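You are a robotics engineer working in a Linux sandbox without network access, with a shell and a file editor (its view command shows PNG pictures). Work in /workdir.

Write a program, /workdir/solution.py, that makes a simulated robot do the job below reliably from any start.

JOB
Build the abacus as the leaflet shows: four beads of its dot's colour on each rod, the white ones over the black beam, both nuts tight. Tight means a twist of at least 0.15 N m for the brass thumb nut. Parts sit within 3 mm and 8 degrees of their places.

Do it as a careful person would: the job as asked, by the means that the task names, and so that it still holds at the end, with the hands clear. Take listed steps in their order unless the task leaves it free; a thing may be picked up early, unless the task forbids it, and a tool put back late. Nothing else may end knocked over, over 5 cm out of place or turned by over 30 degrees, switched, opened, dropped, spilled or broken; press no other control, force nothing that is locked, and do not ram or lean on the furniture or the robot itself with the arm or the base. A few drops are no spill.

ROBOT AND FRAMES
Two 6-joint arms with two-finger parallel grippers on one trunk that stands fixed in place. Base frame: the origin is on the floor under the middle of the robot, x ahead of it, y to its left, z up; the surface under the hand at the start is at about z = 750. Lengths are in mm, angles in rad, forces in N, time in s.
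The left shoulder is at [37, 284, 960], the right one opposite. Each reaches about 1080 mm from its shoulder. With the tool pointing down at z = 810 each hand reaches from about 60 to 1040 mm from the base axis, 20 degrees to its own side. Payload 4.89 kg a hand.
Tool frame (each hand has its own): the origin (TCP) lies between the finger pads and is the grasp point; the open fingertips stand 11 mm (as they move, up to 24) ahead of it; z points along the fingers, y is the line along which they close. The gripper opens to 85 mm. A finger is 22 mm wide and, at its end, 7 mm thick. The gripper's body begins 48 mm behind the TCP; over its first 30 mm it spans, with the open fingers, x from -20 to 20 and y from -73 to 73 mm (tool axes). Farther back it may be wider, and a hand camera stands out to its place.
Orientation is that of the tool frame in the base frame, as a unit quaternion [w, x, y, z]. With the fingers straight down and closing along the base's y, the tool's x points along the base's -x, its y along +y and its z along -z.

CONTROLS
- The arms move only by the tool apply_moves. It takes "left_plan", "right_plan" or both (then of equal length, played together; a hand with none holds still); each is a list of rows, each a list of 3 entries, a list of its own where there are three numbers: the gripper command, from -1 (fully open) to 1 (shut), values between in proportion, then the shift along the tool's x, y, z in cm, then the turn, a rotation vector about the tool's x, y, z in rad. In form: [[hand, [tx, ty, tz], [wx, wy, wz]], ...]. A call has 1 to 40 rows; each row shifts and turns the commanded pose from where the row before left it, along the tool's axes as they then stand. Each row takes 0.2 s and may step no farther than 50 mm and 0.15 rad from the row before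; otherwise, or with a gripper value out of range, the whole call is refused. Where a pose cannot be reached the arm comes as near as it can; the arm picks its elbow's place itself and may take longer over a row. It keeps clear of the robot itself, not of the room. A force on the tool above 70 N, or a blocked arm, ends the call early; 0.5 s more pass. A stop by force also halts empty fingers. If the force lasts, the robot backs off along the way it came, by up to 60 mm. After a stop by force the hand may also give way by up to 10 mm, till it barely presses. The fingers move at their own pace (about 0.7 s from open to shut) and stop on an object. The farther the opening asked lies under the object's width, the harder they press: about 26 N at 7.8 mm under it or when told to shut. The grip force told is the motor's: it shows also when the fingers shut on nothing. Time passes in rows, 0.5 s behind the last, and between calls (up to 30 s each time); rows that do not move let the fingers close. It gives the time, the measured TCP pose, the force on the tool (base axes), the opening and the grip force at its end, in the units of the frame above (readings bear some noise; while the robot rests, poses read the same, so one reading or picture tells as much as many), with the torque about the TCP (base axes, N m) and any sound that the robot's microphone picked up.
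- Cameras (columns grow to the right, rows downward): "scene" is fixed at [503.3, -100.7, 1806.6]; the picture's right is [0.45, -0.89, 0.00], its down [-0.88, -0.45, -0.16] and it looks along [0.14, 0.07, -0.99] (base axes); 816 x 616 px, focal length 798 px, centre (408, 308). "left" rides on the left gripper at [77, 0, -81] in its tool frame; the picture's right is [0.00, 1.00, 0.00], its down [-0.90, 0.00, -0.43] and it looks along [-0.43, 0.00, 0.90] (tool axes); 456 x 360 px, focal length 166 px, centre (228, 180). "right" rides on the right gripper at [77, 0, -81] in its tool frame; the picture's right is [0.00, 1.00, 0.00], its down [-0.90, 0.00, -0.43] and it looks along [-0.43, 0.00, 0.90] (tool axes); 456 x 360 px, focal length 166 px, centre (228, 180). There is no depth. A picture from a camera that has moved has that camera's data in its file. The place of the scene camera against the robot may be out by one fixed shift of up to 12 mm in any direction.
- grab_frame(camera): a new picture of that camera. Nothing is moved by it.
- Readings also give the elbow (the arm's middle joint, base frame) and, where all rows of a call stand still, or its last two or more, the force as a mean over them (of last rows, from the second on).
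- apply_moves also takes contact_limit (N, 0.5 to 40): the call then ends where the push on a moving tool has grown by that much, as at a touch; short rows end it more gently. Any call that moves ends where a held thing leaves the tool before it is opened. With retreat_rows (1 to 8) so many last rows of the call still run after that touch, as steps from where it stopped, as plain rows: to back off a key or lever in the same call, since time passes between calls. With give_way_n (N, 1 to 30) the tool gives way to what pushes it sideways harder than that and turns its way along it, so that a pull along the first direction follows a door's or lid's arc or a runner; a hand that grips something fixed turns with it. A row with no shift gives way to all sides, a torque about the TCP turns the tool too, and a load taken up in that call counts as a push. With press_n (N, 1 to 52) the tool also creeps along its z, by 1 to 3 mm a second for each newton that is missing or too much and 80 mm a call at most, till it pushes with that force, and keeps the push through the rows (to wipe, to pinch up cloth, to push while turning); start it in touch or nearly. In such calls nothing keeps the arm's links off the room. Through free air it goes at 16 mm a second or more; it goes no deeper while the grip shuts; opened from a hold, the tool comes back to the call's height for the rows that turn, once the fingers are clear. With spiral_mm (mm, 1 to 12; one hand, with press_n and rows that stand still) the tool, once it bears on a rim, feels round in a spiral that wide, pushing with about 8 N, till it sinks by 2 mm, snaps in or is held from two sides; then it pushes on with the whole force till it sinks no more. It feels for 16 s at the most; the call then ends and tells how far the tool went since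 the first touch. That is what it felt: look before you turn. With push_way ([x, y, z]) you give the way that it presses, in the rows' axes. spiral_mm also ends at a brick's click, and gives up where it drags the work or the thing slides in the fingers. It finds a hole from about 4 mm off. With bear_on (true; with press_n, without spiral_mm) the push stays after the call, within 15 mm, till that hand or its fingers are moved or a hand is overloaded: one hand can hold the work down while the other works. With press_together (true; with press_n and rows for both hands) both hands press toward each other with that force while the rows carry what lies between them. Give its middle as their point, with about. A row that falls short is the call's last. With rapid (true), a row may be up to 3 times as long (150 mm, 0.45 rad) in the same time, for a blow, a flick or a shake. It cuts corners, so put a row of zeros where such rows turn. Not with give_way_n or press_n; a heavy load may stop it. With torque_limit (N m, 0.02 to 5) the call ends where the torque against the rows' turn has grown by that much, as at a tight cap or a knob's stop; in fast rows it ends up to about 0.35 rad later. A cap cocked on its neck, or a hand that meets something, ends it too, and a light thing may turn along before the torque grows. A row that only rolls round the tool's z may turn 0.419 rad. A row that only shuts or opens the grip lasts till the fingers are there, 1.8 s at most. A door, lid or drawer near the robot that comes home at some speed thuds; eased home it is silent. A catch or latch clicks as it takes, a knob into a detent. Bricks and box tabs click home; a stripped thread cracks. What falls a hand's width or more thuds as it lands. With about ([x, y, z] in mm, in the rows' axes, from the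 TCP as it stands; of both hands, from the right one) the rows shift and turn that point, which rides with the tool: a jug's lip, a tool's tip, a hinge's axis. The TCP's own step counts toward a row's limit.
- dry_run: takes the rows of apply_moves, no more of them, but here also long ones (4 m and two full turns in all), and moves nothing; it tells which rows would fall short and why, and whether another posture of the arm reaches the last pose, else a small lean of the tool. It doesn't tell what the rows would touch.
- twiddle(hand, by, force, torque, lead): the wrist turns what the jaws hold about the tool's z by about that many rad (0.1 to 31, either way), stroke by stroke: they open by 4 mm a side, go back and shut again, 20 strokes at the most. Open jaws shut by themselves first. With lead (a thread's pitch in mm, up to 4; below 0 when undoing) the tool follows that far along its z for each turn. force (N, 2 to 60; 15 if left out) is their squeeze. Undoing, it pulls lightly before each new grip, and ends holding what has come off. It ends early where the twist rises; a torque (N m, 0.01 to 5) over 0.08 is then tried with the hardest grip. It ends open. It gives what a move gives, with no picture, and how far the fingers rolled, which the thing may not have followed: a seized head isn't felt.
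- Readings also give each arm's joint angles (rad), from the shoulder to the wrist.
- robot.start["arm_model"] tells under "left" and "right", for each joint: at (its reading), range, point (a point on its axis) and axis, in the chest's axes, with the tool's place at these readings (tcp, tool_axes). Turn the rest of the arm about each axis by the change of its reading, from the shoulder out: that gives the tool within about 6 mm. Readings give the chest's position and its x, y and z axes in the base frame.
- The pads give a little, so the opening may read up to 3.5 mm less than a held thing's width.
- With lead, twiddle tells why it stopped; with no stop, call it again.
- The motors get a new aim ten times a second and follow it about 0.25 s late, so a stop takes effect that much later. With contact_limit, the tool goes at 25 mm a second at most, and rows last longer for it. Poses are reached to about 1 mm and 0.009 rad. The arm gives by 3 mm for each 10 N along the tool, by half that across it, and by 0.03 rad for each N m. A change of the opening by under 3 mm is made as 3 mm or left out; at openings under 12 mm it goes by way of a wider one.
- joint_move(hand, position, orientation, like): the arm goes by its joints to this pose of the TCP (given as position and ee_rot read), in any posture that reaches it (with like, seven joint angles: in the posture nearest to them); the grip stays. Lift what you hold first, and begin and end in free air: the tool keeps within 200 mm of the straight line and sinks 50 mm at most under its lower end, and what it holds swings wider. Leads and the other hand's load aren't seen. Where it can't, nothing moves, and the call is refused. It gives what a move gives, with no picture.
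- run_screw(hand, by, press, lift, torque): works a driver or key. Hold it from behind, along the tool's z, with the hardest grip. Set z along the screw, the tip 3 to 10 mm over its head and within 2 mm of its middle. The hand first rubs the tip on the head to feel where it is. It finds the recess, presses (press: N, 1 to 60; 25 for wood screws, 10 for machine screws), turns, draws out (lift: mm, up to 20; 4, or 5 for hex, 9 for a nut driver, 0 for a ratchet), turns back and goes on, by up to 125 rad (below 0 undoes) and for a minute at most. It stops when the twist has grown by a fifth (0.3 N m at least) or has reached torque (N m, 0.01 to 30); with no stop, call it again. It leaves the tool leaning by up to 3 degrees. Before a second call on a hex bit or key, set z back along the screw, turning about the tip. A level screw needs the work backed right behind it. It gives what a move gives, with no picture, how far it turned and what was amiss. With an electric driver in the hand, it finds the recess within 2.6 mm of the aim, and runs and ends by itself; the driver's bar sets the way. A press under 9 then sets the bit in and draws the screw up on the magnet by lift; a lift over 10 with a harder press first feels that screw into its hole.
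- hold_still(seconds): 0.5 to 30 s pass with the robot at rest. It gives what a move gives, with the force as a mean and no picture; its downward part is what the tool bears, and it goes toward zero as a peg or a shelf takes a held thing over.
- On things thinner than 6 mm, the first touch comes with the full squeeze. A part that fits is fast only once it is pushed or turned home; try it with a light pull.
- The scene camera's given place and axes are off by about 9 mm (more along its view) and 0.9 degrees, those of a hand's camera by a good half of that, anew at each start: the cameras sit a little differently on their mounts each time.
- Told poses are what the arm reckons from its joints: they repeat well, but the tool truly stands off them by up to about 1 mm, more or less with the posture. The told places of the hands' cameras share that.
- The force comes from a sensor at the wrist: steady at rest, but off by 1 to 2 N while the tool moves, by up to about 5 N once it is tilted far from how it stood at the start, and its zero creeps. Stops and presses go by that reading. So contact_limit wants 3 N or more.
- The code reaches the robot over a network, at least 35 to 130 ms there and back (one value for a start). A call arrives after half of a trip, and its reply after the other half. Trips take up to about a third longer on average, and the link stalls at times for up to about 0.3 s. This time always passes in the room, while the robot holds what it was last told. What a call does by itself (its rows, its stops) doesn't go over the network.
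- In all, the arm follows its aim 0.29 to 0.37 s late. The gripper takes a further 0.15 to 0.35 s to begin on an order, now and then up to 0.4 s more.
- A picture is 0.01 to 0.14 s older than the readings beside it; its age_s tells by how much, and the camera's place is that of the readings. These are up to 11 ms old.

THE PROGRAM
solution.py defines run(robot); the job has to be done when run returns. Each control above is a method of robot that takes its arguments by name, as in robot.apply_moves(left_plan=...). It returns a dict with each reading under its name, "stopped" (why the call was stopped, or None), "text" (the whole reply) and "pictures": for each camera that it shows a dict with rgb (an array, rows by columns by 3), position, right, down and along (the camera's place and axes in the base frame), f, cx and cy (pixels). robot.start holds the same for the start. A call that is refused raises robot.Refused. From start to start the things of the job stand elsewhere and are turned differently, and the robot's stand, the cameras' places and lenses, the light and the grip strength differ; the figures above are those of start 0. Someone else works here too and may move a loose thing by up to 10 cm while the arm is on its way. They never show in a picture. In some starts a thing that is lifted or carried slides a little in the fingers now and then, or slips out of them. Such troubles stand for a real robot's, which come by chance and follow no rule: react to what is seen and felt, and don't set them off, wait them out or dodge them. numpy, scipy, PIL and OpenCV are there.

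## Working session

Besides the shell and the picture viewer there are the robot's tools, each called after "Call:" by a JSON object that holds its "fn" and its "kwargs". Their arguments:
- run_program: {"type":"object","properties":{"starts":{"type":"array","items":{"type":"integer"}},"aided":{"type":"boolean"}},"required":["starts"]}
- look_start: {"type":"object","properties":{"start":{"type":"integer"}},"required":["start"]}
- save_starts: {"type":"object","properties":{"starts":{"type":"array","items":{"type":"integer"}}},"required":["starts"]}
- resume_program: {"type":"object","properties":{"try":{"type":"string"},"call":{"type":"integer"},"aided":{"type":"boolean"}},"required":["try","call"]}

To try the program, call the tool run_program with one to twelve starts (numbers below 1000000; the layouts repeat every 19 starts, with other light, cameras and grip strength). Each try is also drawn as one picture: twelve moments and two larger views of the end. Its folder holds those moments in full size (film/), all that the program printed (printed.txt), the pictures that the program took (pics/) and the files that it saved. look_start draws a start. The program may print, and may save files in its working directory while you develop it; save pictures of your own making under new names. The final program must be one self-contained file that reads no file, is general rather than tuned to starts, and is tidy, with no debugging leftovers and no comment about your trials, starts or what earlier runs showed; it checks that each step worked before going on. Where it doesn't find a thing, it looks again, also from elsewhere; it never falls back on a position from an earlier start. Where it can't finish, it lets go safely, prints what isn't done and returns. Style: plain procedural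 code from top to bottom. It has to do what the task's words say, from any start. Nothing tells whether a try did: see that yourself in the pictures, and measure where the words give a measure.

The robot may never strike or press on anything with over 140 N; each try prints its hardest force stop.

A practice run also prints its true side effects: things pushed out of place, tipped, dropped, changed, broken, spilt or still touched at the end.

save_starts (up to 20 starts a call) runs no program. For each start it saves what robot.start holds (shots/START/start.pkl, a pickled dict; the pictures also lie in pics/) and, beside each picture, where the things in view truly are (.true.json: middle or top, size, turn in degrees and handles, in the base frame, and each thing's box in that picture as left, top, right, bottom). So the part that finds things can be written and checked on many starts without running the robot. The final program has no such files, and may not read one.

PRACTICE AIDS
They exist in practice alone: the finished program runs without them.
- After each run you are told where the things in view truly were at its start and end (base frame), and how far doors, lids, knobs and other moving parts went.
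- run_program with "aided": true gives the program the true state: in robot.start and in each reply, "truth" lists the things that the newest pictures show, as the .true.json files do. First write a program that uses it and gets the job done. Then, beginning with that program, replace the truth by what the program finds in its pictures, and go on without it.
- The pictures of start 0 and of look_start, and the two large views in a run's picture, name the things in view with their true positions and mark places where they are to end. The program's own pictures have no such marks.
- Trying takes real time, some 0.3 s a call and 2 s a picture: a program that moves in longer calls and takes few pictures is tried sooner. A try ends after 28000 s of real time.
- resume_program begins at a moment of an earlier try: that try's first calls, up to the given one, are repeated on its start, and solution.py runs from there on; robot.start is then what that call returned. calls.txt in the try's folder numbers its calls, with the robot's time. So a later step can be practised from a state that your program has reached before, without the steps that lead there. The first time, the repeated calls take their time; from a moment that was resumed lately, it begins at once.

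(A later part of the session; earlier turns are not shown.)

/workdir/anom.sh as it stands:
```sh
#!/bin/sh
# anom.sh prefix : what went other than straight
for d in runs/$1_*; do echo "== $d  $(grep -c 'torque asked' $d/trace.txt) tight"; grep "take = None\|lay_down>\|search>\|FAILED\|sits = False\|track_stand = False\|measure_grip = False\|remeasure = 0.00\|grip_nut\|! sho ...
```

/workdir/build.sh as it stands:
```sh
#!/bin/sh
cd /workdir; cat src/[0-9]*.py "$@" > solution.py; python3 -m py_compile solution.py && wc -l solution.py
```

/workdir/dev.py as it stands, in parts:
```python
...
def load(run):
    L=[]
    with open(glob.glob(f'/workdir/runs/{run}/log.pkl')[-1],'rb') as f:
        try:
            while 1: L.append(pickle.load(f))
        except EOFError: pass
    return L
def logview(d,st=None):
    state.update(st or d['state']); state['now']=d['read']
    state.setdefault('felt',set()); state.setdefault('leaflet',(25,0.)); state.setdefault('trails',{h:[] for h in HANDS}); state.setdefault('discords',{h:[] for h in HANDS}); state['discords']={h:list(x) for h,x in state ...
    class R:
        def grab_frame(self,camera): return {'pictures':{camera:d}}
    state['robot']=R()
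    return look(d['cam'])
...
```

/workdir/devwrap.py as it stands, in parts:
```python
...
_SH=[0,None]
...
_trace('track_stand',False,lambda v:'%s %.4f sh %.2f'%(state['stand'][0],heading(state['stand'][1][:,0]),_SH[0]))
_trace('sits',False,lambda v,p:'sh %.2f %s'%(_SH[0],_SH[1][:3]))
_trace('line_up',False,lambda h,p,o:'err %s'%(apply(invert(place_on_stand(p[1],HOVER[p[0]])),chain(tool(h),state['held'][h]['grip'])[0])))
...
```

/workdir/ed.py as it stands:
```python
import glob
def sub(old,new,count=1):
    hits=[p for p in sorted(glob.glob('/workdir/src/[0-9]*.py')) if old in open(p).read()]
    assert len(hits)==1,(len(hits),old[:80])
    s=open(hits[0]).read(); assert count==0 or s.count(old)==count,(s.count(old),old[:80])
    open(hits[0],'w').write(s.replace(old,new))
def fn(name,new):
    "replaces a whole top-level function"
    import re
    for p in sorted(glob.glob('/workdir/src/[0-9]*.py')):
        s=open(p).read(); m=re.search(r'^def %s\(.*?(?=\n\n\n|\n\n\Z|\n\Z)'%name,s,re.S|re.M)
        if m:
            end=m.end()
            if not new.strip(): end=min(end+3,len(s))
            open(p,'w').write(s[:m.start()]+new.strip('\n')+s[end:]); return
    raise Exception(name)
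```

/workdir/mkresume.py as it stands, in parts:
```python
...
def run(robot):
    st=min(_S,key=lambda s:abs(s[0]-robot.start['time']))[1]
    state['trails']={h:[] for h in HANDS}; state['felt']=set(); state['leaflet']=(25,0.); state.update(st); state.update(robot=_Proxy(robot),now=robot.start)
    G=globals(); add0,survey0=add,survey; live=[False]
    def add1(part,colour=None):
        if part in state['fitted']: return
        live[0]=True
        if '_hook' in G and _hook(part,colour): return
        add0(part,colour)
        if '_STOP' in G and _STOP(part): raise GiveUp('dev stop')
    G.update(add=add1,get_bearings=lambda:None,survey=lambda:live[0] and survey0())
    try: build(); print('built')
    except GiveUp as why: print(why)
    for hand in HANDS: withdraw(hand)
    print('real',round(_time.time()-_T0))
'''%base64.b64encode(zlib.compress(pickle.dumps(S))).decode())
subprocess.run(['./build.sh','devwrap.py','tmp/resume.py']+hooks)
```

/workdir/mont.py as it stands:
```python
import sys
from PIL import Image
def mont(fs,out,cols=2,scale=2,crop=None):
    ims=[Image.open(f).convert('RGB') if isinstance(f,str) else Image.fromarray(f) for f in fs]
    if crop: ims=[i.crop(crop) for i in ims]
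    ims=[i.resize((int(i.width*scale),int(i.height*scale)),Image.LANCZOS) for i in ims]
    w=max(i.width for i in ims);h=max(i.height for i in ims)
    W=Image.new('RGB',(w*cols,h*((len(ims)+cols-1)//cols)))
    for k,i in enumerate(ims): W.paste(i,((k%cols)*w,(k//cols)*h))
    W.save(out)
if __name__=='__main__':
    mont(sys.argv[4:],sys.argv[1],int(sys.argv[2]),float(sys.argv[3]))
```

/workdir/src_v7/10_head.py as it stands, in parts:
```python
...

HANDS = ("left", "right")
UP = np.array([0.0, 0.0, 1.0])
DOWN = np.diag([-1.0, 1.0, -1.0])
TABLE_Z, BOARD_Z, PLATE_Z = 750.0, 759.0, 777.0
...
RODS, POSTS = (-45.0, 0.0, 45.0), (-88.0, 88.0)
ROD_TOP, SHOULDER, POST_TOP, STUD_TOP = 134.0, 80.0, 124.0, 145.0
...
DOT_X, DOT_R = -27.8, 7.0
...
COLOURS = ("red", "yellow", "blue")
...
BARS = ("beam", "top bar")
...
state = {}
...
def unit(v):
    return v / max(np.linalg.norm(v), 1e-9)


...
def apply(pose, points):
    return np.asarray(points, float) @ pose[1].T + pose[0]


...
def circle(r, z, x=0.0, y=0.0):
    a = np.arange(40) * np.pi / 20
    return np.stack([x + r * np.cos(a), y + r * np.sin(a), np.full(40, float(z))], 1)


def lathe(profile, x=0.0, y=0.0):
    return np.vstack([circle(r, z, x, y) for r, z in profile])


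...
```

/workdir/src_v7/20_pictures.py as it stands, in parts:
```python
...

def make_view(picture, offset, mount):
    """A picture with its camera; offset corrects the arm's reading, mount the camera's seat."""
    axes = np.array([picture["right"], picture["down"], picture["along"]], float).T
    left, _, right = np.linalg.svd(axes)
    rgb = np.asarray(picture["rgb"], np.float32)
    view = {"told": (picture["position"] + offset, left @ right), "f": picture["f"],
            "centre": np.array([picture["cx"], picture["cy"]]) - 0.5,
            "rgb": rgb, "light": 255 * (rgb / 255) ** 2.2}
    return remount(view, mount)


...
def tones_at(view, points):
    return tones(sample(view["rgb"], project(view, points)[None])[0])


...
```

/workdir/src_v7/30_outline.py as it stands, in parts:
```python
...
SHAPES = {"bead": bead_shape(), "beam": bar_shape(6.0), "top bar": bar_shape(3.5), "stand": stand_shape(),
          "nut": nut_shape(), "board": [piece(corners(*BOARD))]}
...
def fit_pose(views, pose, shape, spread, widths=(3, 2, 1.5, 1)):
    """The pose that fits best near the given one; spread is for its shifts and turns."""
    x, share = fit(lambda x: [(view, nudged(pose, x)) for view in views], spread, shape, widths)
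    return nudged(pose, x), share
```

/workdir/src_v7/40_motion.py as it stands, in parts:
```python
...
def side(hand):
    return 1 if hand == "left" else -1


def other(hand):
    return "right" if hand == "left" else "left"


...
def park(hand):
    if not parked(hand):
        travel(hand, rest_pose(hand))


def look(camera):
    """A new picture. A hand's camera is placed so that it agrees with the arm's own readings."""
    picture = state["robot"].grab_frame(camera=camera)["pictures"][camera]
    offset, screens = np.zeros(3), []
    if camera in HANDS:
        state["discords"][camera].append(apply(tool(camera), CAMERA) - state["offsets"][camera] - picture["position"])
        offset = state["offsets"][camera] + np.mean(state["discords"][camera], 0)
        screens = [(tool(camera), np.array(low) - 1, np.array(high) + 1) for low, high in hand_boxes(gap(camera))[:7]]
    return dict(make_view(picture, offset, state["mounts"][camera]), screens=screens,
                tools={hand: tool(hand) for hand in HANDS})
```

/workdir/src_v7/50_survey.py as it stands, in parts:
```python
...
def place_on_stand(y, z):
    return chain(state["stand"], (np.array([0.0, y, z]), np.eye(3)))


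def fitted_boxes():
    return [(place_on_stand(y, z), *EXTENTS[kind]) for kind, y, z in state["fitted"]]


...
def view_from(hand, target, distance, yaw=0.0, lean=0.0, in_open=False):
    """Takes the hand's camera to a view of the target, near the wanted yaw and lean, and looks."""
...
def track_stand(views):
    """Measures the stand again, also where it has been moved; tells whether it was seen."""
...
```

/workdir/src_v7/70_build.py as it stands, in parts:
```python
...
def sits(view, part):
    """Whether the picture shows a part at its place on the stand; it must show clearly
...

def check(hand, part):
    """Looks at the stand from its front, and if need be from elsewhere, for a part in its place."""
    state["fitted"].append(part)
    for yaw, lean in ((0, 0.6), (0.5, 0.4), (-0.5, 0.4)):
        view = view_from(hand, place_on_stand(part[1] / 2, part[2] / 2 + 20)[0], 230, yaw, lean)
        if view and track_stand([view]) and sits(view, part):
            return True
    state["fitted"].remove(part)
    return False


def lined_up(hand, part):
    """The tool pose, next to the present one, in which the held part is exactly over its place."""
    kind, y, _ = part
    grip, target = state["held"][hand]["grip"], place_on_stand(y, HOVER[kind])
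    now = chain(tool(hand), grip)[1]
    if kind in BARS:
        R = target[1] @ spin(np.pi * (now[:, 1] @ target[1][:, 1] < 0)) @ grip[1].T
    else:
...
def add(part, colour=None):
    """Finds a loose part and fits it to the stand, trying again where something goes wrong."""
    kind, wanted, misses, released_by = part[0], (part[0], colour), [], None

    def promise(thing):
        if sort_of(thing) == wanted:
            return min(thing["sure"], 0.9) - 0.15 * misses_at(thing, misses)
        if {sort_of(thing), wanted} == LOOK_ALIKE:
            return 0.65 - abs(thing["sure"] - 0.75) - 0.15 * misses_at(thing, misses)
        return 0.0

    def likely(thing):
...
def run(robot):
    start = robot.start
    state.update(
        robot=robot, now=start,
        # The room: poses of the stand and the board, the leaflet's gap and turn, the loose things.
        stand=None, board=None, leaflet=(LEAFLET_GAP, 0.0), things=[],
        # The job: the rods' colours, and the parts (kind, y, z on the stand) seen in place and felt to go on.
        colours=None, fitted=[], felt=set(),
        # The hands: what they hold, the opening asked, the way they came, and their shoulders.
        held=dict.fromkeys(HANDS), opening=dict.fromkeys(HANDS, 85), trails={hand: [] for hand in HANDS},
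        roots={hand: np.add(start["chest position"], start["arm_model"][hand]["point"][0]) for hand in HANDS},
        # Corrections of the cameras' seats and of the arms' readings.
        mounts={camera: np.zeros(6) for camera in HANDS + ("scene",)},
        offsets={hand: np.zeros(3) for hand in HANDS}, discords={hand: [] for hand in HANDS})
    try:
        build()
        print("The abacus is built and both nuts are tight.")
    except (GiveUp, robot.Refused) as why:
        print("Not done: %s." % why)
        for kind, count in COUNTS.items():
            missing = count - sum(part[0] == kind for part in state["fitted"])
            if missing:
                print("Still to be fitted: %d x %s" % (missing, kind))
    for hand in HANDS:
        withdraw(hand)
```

```bash
cd /workdir; cat > tmp/e5.py <<'E'
from ed import *
sub('''def make_view(picture, offset, mount):
    """A picture with its camera; offset corrects the arm's reading, mount the camera's seat."""
''','''def gain_for(picture):
    """The factor that brings a dim camera's pictures up to the usual brightness."""
    return float(np.clip(165 / np.percentile(np.mean(picture["rgb"], 2), 95), 1, 2))


def make_view(picture, gain, offset, mount):
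    """A picture with its camera; offset corrects the arm's reading, mount the camera's seat."""
''')
sub('rgb = np.asarray(picture["rgb"], np.float32)','rgb = gain * np.asarray(picture["rgb"], np.float32)')
sub('''    return dict(make_view(picture, offset, state["mounts"][camera]), screens=screens,
''','''    return dict(make_view(picture, state["gains"][camera], offset, state["mounts"][camera]), screens=screens,
''')
sub('''        # Corrections of the cameras' seats and of the arms' readings.
        mounts={camera: np.zeros(6) for camera in HANDS + ("scene",)},
''','''        # Corrections of the cameras' brightness and seats, and of the arms' readings.
        gains={camera: gain_for(start["pictures"][camera]) for camera in CAMERAS},
        mounts={camera: np.zeros(6) for camera in CAMERAS},
''')
sub('''HANDS = ("left", "right")
''','''HANDS = ("left", "right")
CAMERAS = HANDS + ("scene",)
''')
fn('check','''
def check(hand, part):
    """Looks at the stand from its front for a part in its place; if need be from elsewhere and with the
    other hand. A bead that was overlooked before is found under the next one, and both then count."""
    kind, y, z = part
    above = [(kind, y, z + 16)] * (kind == "bead" and z + 16 < SHOULDER - 16)
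    state["fitted"].append(part)
    for viewer, (distance, yaw, lean) in itertools.product((hand, other(hand)), ((230, 0, 0.6), (275, 0.6, 0.4))):
        park(other(viewer))
        view = view_from(viewer, place_on_stand(y / 2, z / 2 + 20)[0], distance, -side(viewer) * yaw, lean)
        if view and track_stand([view]):
            upper = [bead for bead in above if sits(view, bead)]
            if upper or sits(view, part):
                state["fitted"] += upper
                return True
    state["fitted"].remove(part)
    return False
''')
sub('''    kind, wanted, misses, released_by = part[0], (part[0], colour), [], None
''','''    if part in state["fitted"]:
        return
    kind, wanted, misses, released_by = part[0], (part[0], colour), [], None
''')
E
PYTHONPATH=. python3 tmp/e5.py
python3 - <<'E'
s=open('/workdir/dev.py').read()
s=s.replace("        except EOFError: pass\n","        except EOFError: pass\n    import os\n    ps={c:f'/workdir/runs/{run}/pics/000_{c}.png' for c in CAMERAS}\n    for d in L: d['state'].setdefault('gains',{c:1. for c in CAMERAS})\n    g={c:gain_for({'rgb':cv2.imread(p)}) if os.path.exists(p) and not os.environ.get('NOGAIN') else 1. for c,p in ps.items()}\n    for d in L: d['state']['gains']=g\n    L and L[0].update(gains=g)\n")
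open('/workdir/dev.py','w').write(s)
s=open('/workdir/mkresume.py').read()
s=s.replace("state['felt']=set();","state['felt']=set(); state['gains']={c:1. for c in CAMERAS};")
open('/workdir/mkresume.py','w').write(s)
E
cat > t38.py <<'E'
# sits: share for the part that is there, and for the one above that is not
from dev import *
import os
runs=sorted(os.path.basename(d) for p in sys.argv[1:] for d in glob.glob('runs/%s*'%p) if os.path.exists(d+'/log.pkl'))
def sh(view,part):
    kind,y,z=part
    screens = [box for box in fitted_boxes() if box[0][0][2] > state["stand"][0][2] + z + 4]
    view, goal = dict(view, screens=view["screens"] + screens), place_on_stand(y, z)
    pose, share = fit_pose([view], goal, SHAPES[kind], (0.6, 0.6, 2, .01, .01, 0.005), (2, 1.5, 1))
    return share,np.abs(pose[0]-goal[0]).max()
for run in runs:
    L=load(run); A=[];B=[]
    for d in L:
        if d['tag']=='view_from<check':
            v=logview(d); part=state['fitted'][-1]
            if part[0]!='bead' or not track_stand([v]): continue
            A.append(sh(v,part)[0])
            if part[2]<50:
                s,off=sh(v,(part[0],part[1],part[2]+16)); B.append(s if off<2.2 else -s)
    print(run,' '.join('%.2f'%g for g in L[0]['gains'].values()),'there',np.sort(A)[:3],'above',np.sort(np.abs(B))[-2:],'%.2f'%max(B),flush=True)
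E
python3 t38.py 025 018 019 > tmp/r1.txt 2>&1 & NOGAIN=1 python3 t38.py 025 > tmp/r2.txt 2>&1; wait; cat tmp/r1.txt; echo; cat tmp/r2.txt
```

```text
018_start19 1.10 1.11 1.03 there [0.66 0.66 0.69] above [0.28 0.3 ] 0.30
018_start20 1.00 1.08 1.00 there [0.59 0.6  0.64] above [0.27 0.28] 0.27
018_start21 1.19 1.16 1.00 there [0.52 0.52 0.6 ] above [0.24 0.25] 0.24
018_start22 1.00 1.00 1.00 there [0.65 0.66 0.67] above [0.25 0.25] 0.25
018_start23 1.13 1.00 1.02 there [0.46 0.52 0.56] above [0.18 0.2 ] 0.20
018_start24 1.14 1.00 1.03 there [0.63 0.68 0.7 ] above [0.28 0.3 ] 0.30
018_start25 1.00 1.00 1.00 there [0.42 0.43 0.52] above [0.21 0.23] 0.23
018_start26 1.02 1.00 1.00 there [0.58 0.59 0.61] above [0.27 0.27] 0.27
018_start28 1.14 1.08 1.14 there [0.58 0.59 0.6 ] above [0.21 0.23] 0.23
018_start30 1.00 1.00 1.00 there [0.65 0.69 0.7 ] above [0.25 0.26] 0.26
018_start34 1.00 1.06 1.00 there [0.32 0.41 0.42] above [0.15 0.16] 0.16
018_start37 1.00 1.00 1.00 there [0.6  0.62 0.64] above [0.28 0.29] 0.29
019_start27 1.04 1.32 1.06 there [0.51 0.6  0.6 ] above [0.22 0.22] 0.22
019_start29 1.16 1.13 1.00 there [0.21 0.22 0.3 ] above [0.2  0.21] 0.21
019_start31 1.00 1.09 1.00 there [0.6  0.63 0.65] above [0.25 0.32] 0.25
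019_start32 1.02 1.17 1.00 there [0.56 0.59 0.61] above [0.23 0.24] 0.24
019_start33 1.00 1.00 1.00 there [0.61 0.7  0.72] above [0.32 0.35] 0.35
019_start35 1.00 1.00 1.00 there [0.48 0.57 0.61] above [0.22 0.22] 0.22
019_start36 1.01 1.05 1.00 there [0.6  0.66 0.69] above [0.24 0.28] 0.28
019_start40 1.09 1.18 1.09 there [0.01 0.02 0.04] above [0.32 0.33] 0.33
019_start45 1.00 1.00 1.00 there [0.62 0.67 0.68] above [0.25 0.37] 0.37
019_start47 1.17 1.36 1.24 there [0.15 0.17 0.22] above [0.22 0.3 ] 0.30
019_start49 1.20 1.33 1.00 there [0.46 0.49 0.53] above [0.2  0.23] 0.23
019_start53 1.00 1.21 1.00 there [0.5  0.5  0.54] above [0.21 0.22] 0.22
025_start57 1.11 1.10 1.24 there [0.61 0.64 0.65] above [0.25 0.26] 0.26
025_start58 1.28 1.00 1.02 there [0.54 0.57 0.62] above [0.19 0.2 ] 0.20
025_start60 1.11 1.00 1.00 there [0.55 0.56 0.6 ] above [0.2  0.22] 0.22
025_start61 1.19 1.20 1.16 there [0.59 0.59 0.64] above [0.24 0.27] 0.27
025_start62 1.00 1.00 1.00 there [0.56 0.57 0.6 ] above [0.25 0.25] 0.25
025_start63 1.27 1.00 1.00 there [0.65 0.65 0.7 ] above [0.27 0.29] 0.29
025_start66 1.25 1.22 1.11 there [0.57 0.6  0.62] above [0.24 0.25] 0.25
025_start68 1.23 1.12 1.00 there [0.58 0.6  0.65] above [0.29 0.29] 0.29
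025_start70 1.08 1.02 1.00 there [0.56 0.58 0.59] above [0.22 0.26] 0.26
025_start72 1.01 1.00 1.00 there [0.56 0.56 0.6 ] above [0.26 0.26] 0.26
025_start74 1.06 1.00 1.00 there [0.59 0.68 0.68] above [0.3 0.3] 0.30
025_start75 1.00 1.00 1.00 there [0.51 0.61 0.62] above [0.25 0.29] 0.29

025_start57 1.00 1.00 1.00 there [0.59 0.63 0.63] above [0.23 0.24] 0.24
025_start58 1.00 1.00 1.00 there [0.47 0.49 0.56] above [0.18 0.18] 0.18
025_start60 1.00 1.00 1.00 there [0.52 0.54 0.57] above [0.19 0.2 ] 0.20
025_start61 1.00 1.00 1.00 there [0.56 0.57 0.61] above [0.22 0.22] 0.22
025_start62 1.00 1.00 1.00 there [0.56 0.57 0.6 ] above [0.25 0.25] 0.25
025_start63 1.00 1.00 1.00 there [0.61 0.61 0.68] above [0.26 0.27] 0.27
025_start66 1.00 1.00 1.00 there [0.51 0.54 0.55] above [0.21 0.22] 0.21
025_start68 1.00 1.00 1.00 there [0.54 0.55 0.61] above [0.26 0.28] 0.28
025_start70 1.00 1.00 1.00 there [0.54 0.56 0.57] above [0.22 0.26] 0.26
025_start72 1.00 1.00 1.00 there [0.56 0.56 0.6 ] above [0.26 0.26] 0.26
025_start74 1.00 1.00 1.00 there [0.58 0.67 0.68] above [0.29 0.3 ] 0.30
025_start75 1.00 1.00 1.00 there [0.51 0.61 0.62] above [0.25 0.29] 0.29
```

```bash
cd /workdir; cat > t39.py <<'E'
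from dev import *
import os
runs=sorted(os.path.basename(d) for p in sys.argv[1:] for d in glob.glob('runs/%s*'%p) if os.path.exists(d+'/log.pkl'))
def feat(view,part):
    _,y,z=part
    goal=place_on_stand(y,z)
    away=unit((goal[0]-view['pose'][0])*(1,1,0))
    top=apply(goal,np.vstack([circle(5.5,8),circle(7.5,8),circle(9,6)]))
    top=top[((top-goal[0])@away>1)&(np.abs((top-goal[0])@np.cross(away,UP))>3.2)]
    dot=np.median(tones_at(view,apply(state['stand'],circle(3,0,DOT_X,y))),0)
    t=np.median(tones_at(view,top),0)
    return np.array([t[0]-dot[0],t[1]-dot[1],t[2]-dot[2], t[:2]@dot[:2]/(dot[:2]@dot[:2])])
R=[]
for run in runs:
    L=load(run)
    for i,d in enumerate(L):
        if d['tag']=='view_from<check':
            v=logview(d); part=state['fitted'][-1]
            if part[0]!='bead' or part[2]>70 or not track_stand([v]): continue
            if not sits(v,part) and not (state['felt'].add(part) or sits(v,part)): continue
            k=RODS.index(part[1]); c=state['colours'][k]
            R.append((run,i,c,1,part[2],feat(v,part)))
            if part[2]<50: R.append((run,i,c,0,part[2]+16,feat(v,('bead',part[1],part[2]+16))))
            for k2,y in enumerate(RODS):
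                if not any(p[1]==y and p[0]=='bead' for p in state['fitted']): R.append((run,i,state['colours'][k2],0,8.,feat(v,('bead',y,8.))))
pickle.dump(R,open('tmp/feat.pkl','wb'))
for c in COLOURS:
    for there in (1,0):
        for z in (8,24,40,56):
            F=np.array([r[5] for r in R if r[2]==c and r[3]==there and r[4]==z]); d=np.hypot(F[:,0],F[:,1])
            print(c,there,z,len(F),'dist',np.percentile(d,[0,5,50,95,100]),'ratio',np.percentile(F[:,3],[0,5,50,95,100]))
E
python3 t39.py 025 018 019
```

```text
red 1 8 36 dist [0.11 0.13 0.22 0.35 0.37] ratio [0.62 0.63 0.76 0.87 0.89]
red 1 24 36 dist [0.1  0.13 0.25 0.39 0.44] ratio [0.53 0.58 0.72 0.87 0.9 ]
red 1 40 36 dist [0.16 0.2  0.29 0.48 0.52] ratio [0.4  0.47 0.69 0.81 0.83]
red 1 56 35 dist [0.16 0.18 0.32 0.43 0.49] ratio [0.51 0.52 0.66 0.82 0.83]
red 0 8 144 dist [0.51 0.55 0.62 0.72 0.77] ratio [0.16 0.22 0.35 0.43 0.46]
red 0 24 36 dist [0.56 0.58 0.63 0.73 0.8 ] ratio [0.13 0.19 0.34 0.4  0.43]
red 0 40 36 dist [0.82 0.84 0.87 0.92 0.92] ratio [-0.07  0.02  0.09  0.16  0.2 ]
red 0 56 36 dist [0.83 0.85 0.89 0.93 0.95] ratio [-0.09 -0.02  0.08  0.16  0.18]
yellow 1 8 36 dist [0.18 0.23 0.32 0.48 0.52] ratio [0.48 0.53 0.71 0.79 0.84]
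yellow 1 24 36 dist [0.17 0.2  0.36 0.45 0.46] ratio [0.56 0.56 0.66 0.81 0.84]
yellow 1 40 36 dist [0.19 0.24 0.35 0.5  0.52] ratio [0.48 0.53 0.67 0.77 0.82]
yellow 1 56 36 dist [0.21 0.24 0.39 0.49 0.53] ratio [0.5  0.54 0.64 0.77 0.8 ]
yellow 0 8 72 dist [0.87 0.91 0.97 1.03 1.05] ratio [-0.03  0.03  0.13  0.22  0.26]
yellow 0 24 36 dist [0.91 0.93 0.98 1.02 1.04] ratio [-0.02  0.02  0.12  0.2   0.23]
yellow 0 40 36 dist [0.81 0.81 0.87 0.94 0.95] ratio [0.04 0.11 0.17 0.23 0.27]
yellow 0 56 36 dist [0.8  0.83 0.88 0.95 1.06] ratio [-0.04  0.08  0.16  0.22  0.23]
blue 1 8 36 dist [0.1  0.11 0.19 0.25 0.29] ratio [0.67 0.7  0.78 0.86 0.86]
blue 1 24 36 dist [0.02 0.13 0.19 0.26 0.27] ratio [0.67 0.69 0.78 0.87 0.96]
blue 1 40 36 dist [0.06 0.11 0.22 0.31 0.36] ratio [0.55 0.63 0.74 0.89 0.97]
blue 1 56 36 dist [0.09 0.1  0.19 0.3  0.36] ratio [0.5  0.61 0.77 0.88 0.91]Traceback (most recent call last):
  File "/workdir/t39.py", line 30, in <module>
    F=np.array([r[5] for r in R if r[2]==c and r[3]==there and r[4]==z]); d=np.hypot(F[:,0],F[:,1])
                                                                                     ~^^^^^
IndexError: too many indices for array: array is 1-dimensional, but 2 were indexed
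```

```bash
cd /workdir; cat > t39.py <<'E'
from dev import *
import os
runs=sorted(os.path.basename(d) for p in sys.argv[1:] for d in glob.glob('runs/%s*'%p) if os.path.exists(d+'/log.pkl'))
def sh(view,part):
    kind,y,z=part
    screens = [box for box in fitted_boxes() if box[0][0][2] > state["stand"][0][2] + z + 4]
    view, goal = dict(view, screens=view["screens"] + screens), place_on_stand(y, z)
    pose, share = fit_pose([view], goal, SHAPES[kind], (0.6, 0.6, 2, .01, .01, 0.005), (2, 1.5, 1))
    return share,np.abs(pose[0]-goal[0]).max()
def feat(view,part):
    _,y,z=part
    goal=place_on_stand(y,z)
    dot=np.median(tones_at(view,apply(state['stand'],circle(3,0,DOT_X,y))),0)[:2]
    away=unit((goal[0]-view['pose'][0])*(1,1,0))
    out=[]
    for pts,lim,q in (([circle(5.5,8),circle(7.5,8),circle(9,6)],1,50),([circle(7,4),circle(10,4)],0,50),([circle(7,4),circle(10,4)],0,75),([circle(9,3),circle(11,3)],1,70),([circle(10,4)],-1,50)):
        top=apply(goal,np.vstack(pts))
        top=top[((top-goal[0])@away>lim)&(np.abs((top-goal[0])@np.cross(away,UP))>3.2)]
        out.append(np.percentile(tones_at(view,top)[:,:2]@dot/(dot@dot),q))
    return np.array(list(sh(view,part))+out)
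R=[]
for run in runs:
    L=load(run)
    for i,d in enumerate(L):
        if d['tag']=='view_from<check':
            v=logview(d); part=state['fitted'][-1]
            if part[0]!='bead' or not track_stand([v]): continue
            if not (state['felt'].add(part) or sits(v,part)): continue
            k=RODS.index(part[1]); c=state['colours'][k] if part[2]<70 else 'white'
            R.append((run,i,c,1,part[2],feat(v,part)))
            if part[2]<50: R.append((run,i,c,0,part[2]+16,feat(v,('bead',part[1],part[2]+16))))
            for k2,y in enumerate(RODS):
                if not any(p[1]==y and p[0]=='bead' for p in state['fitted']): R.append((run,i,state['colours'][k2],0,8.,feat(v,('bead',y,8.))))
                if c=='white' and ('bead',y,part[2]) not in state['fitted']: R.append((run,i,c,0,part[2],feat(v,('bead',y,part[2]))))
pickle.dump(R,open('tmp/feat.pkl','wb'))
for c in COLOURS+('white',):
    for there in (1,0):
        F=np.array([r[5] for r in R if r[2]==c and r[3]==there]); f=(np.min if there else np.max)
        print(c,there,len(F),'ext',f(F,0),'med',np.median(F,0),'sum',f(F[:,2:]+F[:,:1],0))
E
python3 t39.py 025 018 019
```

```text
red 1 143 ext [0.32 0.05 0.4  0.51 0.57 0.59 0.44] med [0.62 0.44 0.72 0.79 0.83 0.81 0.73] sum [1.   1.04 1.1  1.14 1.03]
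red 0 252 ext [0.37 2.61 0.46 0.46 0.48 0.48 0.47] med [0.13 0.85 0.29 0.3  0.32 0.31 0.3 ] sum [0.7  0.72 0.74 0.74 0.71]
yellow 1 144 ext [0.57 0.02 0.48 0.52 0.56 0.55 0.53] med [0.72 0.39 0.67 0.75 0.81 0.77 0.7 ] sum [1.11 1.16 1.25 1.24 1.1 ]
yellow 0 180 ext [0.33 3.08 0.27 0.28 0.3  0.3  0.27] med [0.17 0.95 0.15 0.15 0.17 0.16 0.15] sum [0.51 0.52 0.53 0.52 0.52]
blue 1 144 ext [0.44 0.05 0.5  0.67 0.78 0.72 0.5 ] med [0.69 0.39 0.78 0.85 0.92 0.87 0.77] sum [1.17 1.27 1.38 1.32 1.17]
blue 0 108 ext [0.32 2.78 0.   0.01 0.02 0.02 0.01] med [ 0.2   1.41 -0.26 -0.25 -0.23 -0.24 -0.26] sum [0.22 0.21 0.21 0.22 0.21]
white 1 105 ext [ 0.65  0.05 -0.18 -0.19 -0.18 -0.18 -0.19] med [ 0.77  0.43 -0.   -0.01  0.01  0.01 -0.  ] sum [0.57 0.57 0.57 0.57 0.57]
white 0 105 ext [0.28 2.66 0.52 0.51 0.54 0.53 0.51] med [0.16 0.75 0.17 0.16 0.18 0.17 0.16] sum [0.69 0.69 0.72 0.71 0.69]
```

```bash
cd /workdir; cat > tmp/e6.py <<'E'
from ed import *
fn('sits','''
def tint(view, y, z):
    """How much of its dot's colour shows at the far side of a bead's place: about 0.8 if the bead is there."""
    dot = np.median(tones_at(view, apply(state["stand"], circle(3, 0, DOT_X, y))), 0)[:2]
    middle, points = place_on_stand(y, z)[0], lathe(((9, 3), (11, 3)))
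    away = unit((middle - view["pose"][0]) * (1, 1, 0))
    points = points[(points @ away > 1) & (np.abs(points @ np.cross(away, UP)) > 3.2)]
    return min(np.percentile(tones_at(view, middle + points)[:, :2] @ dot / max(dot @ dot, 0.2), 70), 0.85)


def sits(view, part):
    """Whether the picture shows a part at its place on the stand, by its outline and, if it is a coloured
    bead, by its colour. It must show clearly unless the hand has felt the part go on."""
    kind, y, z = part
    screens = [box for box in fitted_boxes() if box[0][0][2] > state["stand"][0][2] + z + 4]
    view, goal = dict(view, screens=view["screens"] + screens), place_on_stand(y, z)
    tilt = 0.03 if kind in BARS else 0.01
    pose, share = fit_pose([view], goal, SHAPES[kind], (0.6, 0.6, 2, tilt, tilt, 0.005), (2, 1.5, 1))
    if kind == "bead":
        share += max(tint(view, y, z) * (z < SHOULDER) - 0.5, -0.1)
    ends = np.array([[0, -POSTS[1], 0], [0, POSTS[1], 0]]) * (kind in BARS)
    least = 0.3 if part in state["felt"] else 0.42
    return share > least and np.abs(apply(pose, ends) - apply(goal, ends)).max() < 2.2
''')
s=open('devwrap.py').read()
s=s.replace("lambda v,p:'sh %.2f %s'%(_SH[0],_SH[1][:3]))","lambda v,p:'z%.0f sh %.2f %s'%(p[2],_SH[0],_SH[1][:3])+(' tint %.2f'%tint(v,*p[1:]) if p[0]=='bead' else ''))")
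open('devwrap.py','w').write(s)
s=open('anom.sh').read()
s=s.replace('grep -v "let_go None thud','grep -v "sits = False z[245][046] \\|let_go None thud')
open('anom.sh','w').write(s)
E
PYTHONPATH=. python3 tmp/e6.py; ./build.sh devwrap.py
cat > t40.py <<'E'
from dev import *
import os
runs=sorted(os.path.basename(d) for p in sys.argv[1:] for d in glob.glob('runs/%s*'%p) if os.path.exists(d+'/log.pkl'))
n=[0,0,0]
for run in runs:
    L=load(run)
    for i,d in enumerate(L):
        if d['tag']=='view_from<check':
            v=logview(d); part=state['fitted'][-1]
            if not track_stand([v]): print(run,i,'no stand'); continue
            state['felt']=set(); n[0]+=1
            if not sits(v,part): print(run,i,part,'not seen')
            if part[0]=='bead' and part[2]<48 and sits(v,('bead',part[1],part[2]+16)): print(run,i,part,'ABOVE')
print(n)
E
python3 t40.py 025 018 019
```

```text
1909 solution.py
019_start29 51 ('bead', 0.0, 40.0) not seen
019_start29 52 ('bead', 0.0, 40.0) not seen
019_start29 53 ('bead', 0.0, 40.0) not seen
019_start40 35 ('bead', 45.0, 8.0) not seen
019_start40 36 ('bead', 45.0, 8.0) not seen
019_start40 37 ('bead', 45.0, 8.0) not seen
019_start47 31 ('bead', 0.0, 24.0) not seen
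019_start47 32 ('bead', 0.0, 24.0) not seen
019_start47 33 ('bead', 0.0, 24.0) not seen
019_start47 49 ('bead', -45.0, 40.0) not seen
019_start47 50 ('bead', -45.0, 40.0) not seen
019_start47 51 ('bead', -45.0, 40.0) not seen
[687, 0, 0]
```

```bash
cd /workdir; cat > t41.py <<'E'
import glob,cv2,numpy as np,re,os
rows=[]
for d in sorted(glob.glob('runs/018_*')+glob.glob('runs/019_*')+glob.glob('runs/025_*')+glob.glob('runs/028_*'))+['shots/%d'%s for s in range(100,160)]:
    for c in('left','right','scene'):
        im=cv2.imread(f'{d}/pics/000_{c}.png').astype(np.float32); g=im.mean(2); p=np.percentile(g,95)
        gr=lambda g:np.hypot(cv2.Sobel(g,-1,1,0,ksize=1),cv2.Sobel(g,-1,0,1,ksize=1))
        a,b=gr(g),gr(cv2.GaussianBlur(g,(0,0),1.5)); m=b>np.percentile(b,98)
        w=im[g>np.percentile(g,96)].mean(0)
        noise=np.median(np.abs(im-cv2.blur(im,(3,3))))/p*160
        rows.append((d.split('/')[1],c,p,a[m].mean()/b[m].mean(),np.log(w[2]/w[0]),np.log(w[1]**2/w[0]/w[2])/2,noise))
for grp in(('left','right'),('scene',)):
  R=[r for r in rows if r[1] in grp]
  for k,n,sg in((2,'dark',1),(3,'blur',1),(4,'blue',1),(4,'red',-1),(5,'magenta',1),(5,'green',-1),(6,'noise',-1)):
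    print(grp[0],n,'med %.2f:'%np.median([r[k] for r in R]),' '.join('%s %.2f'%(r[0].replace('_start','s'),r[k]) for r in sorted(R,key=lambda r:sg*r[k])[:6]))
E
python3 t41.py
```

```text
left dark med 163.00: 028s83 102.33 019s47 121.33 137 123.00 019s49 124.00 019s27 125.00 114 126.00
left blur med 1.69: 157 1.38 143 1.40 156 1.42 018s34 1.42 140 1.42 119 1.43
left blue med -0.03: 147 -0.31 130 -0.30 108 -0.26 025s63 -0.25 143 -0.24 018s37 -0.23
left red med -0.03: 018s28 0.24 125 0.23 137 0.22 028s93 0.16 028s78 0.16 152 0.15
left magenta med 0.01: 018s19 -0.04 025s63 -0.02 141 -0.02 110 -0.01 018s20 -0.01 102 -0.01
left green med 0.01: 108 0.06 125 0.06 137 0.06 104 0.05 025s70 0.05 025s62 0.05
left noise med 0.91: 153 1.81 019s40 1.77 019s32 1.64 137 1.61 150 1.60 104 1.60
scene dark med 171.33: 158 131.67 019s47 133.33 025s57 133.33 134 137.67 133 140.33 025s61 142.00
scene blur med 2.04: 152 1.80 104 1.84 112 1.85 149 1.86 110 1.87 025s75 1.87
scene blue med -0.08: 019s36 -0.27 019s31 -0.26 028s77 -0.23 155 -0.22 152 -0.21 133 -0.20
scene red med -0.08: 111 0.08 105 0.06 159 0.05 019s53 0.04 156 0.04 028s78 0.03
scene magenta med 0.01: 141 -0.03 025s63 -0.02 018s19 -0.02 019s29 -0.02 102 -0.02 156 -0.02
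scene green med 0.01: 028s80 0.04 025s70 0.04 028s93 0.04 120 0.03 135 0.03 106 0.03
scene noise med 0.79: 134 1.81 141 1.56 028s77 1.52 018s21 1.48 132 1.48 018s28 1.47
```

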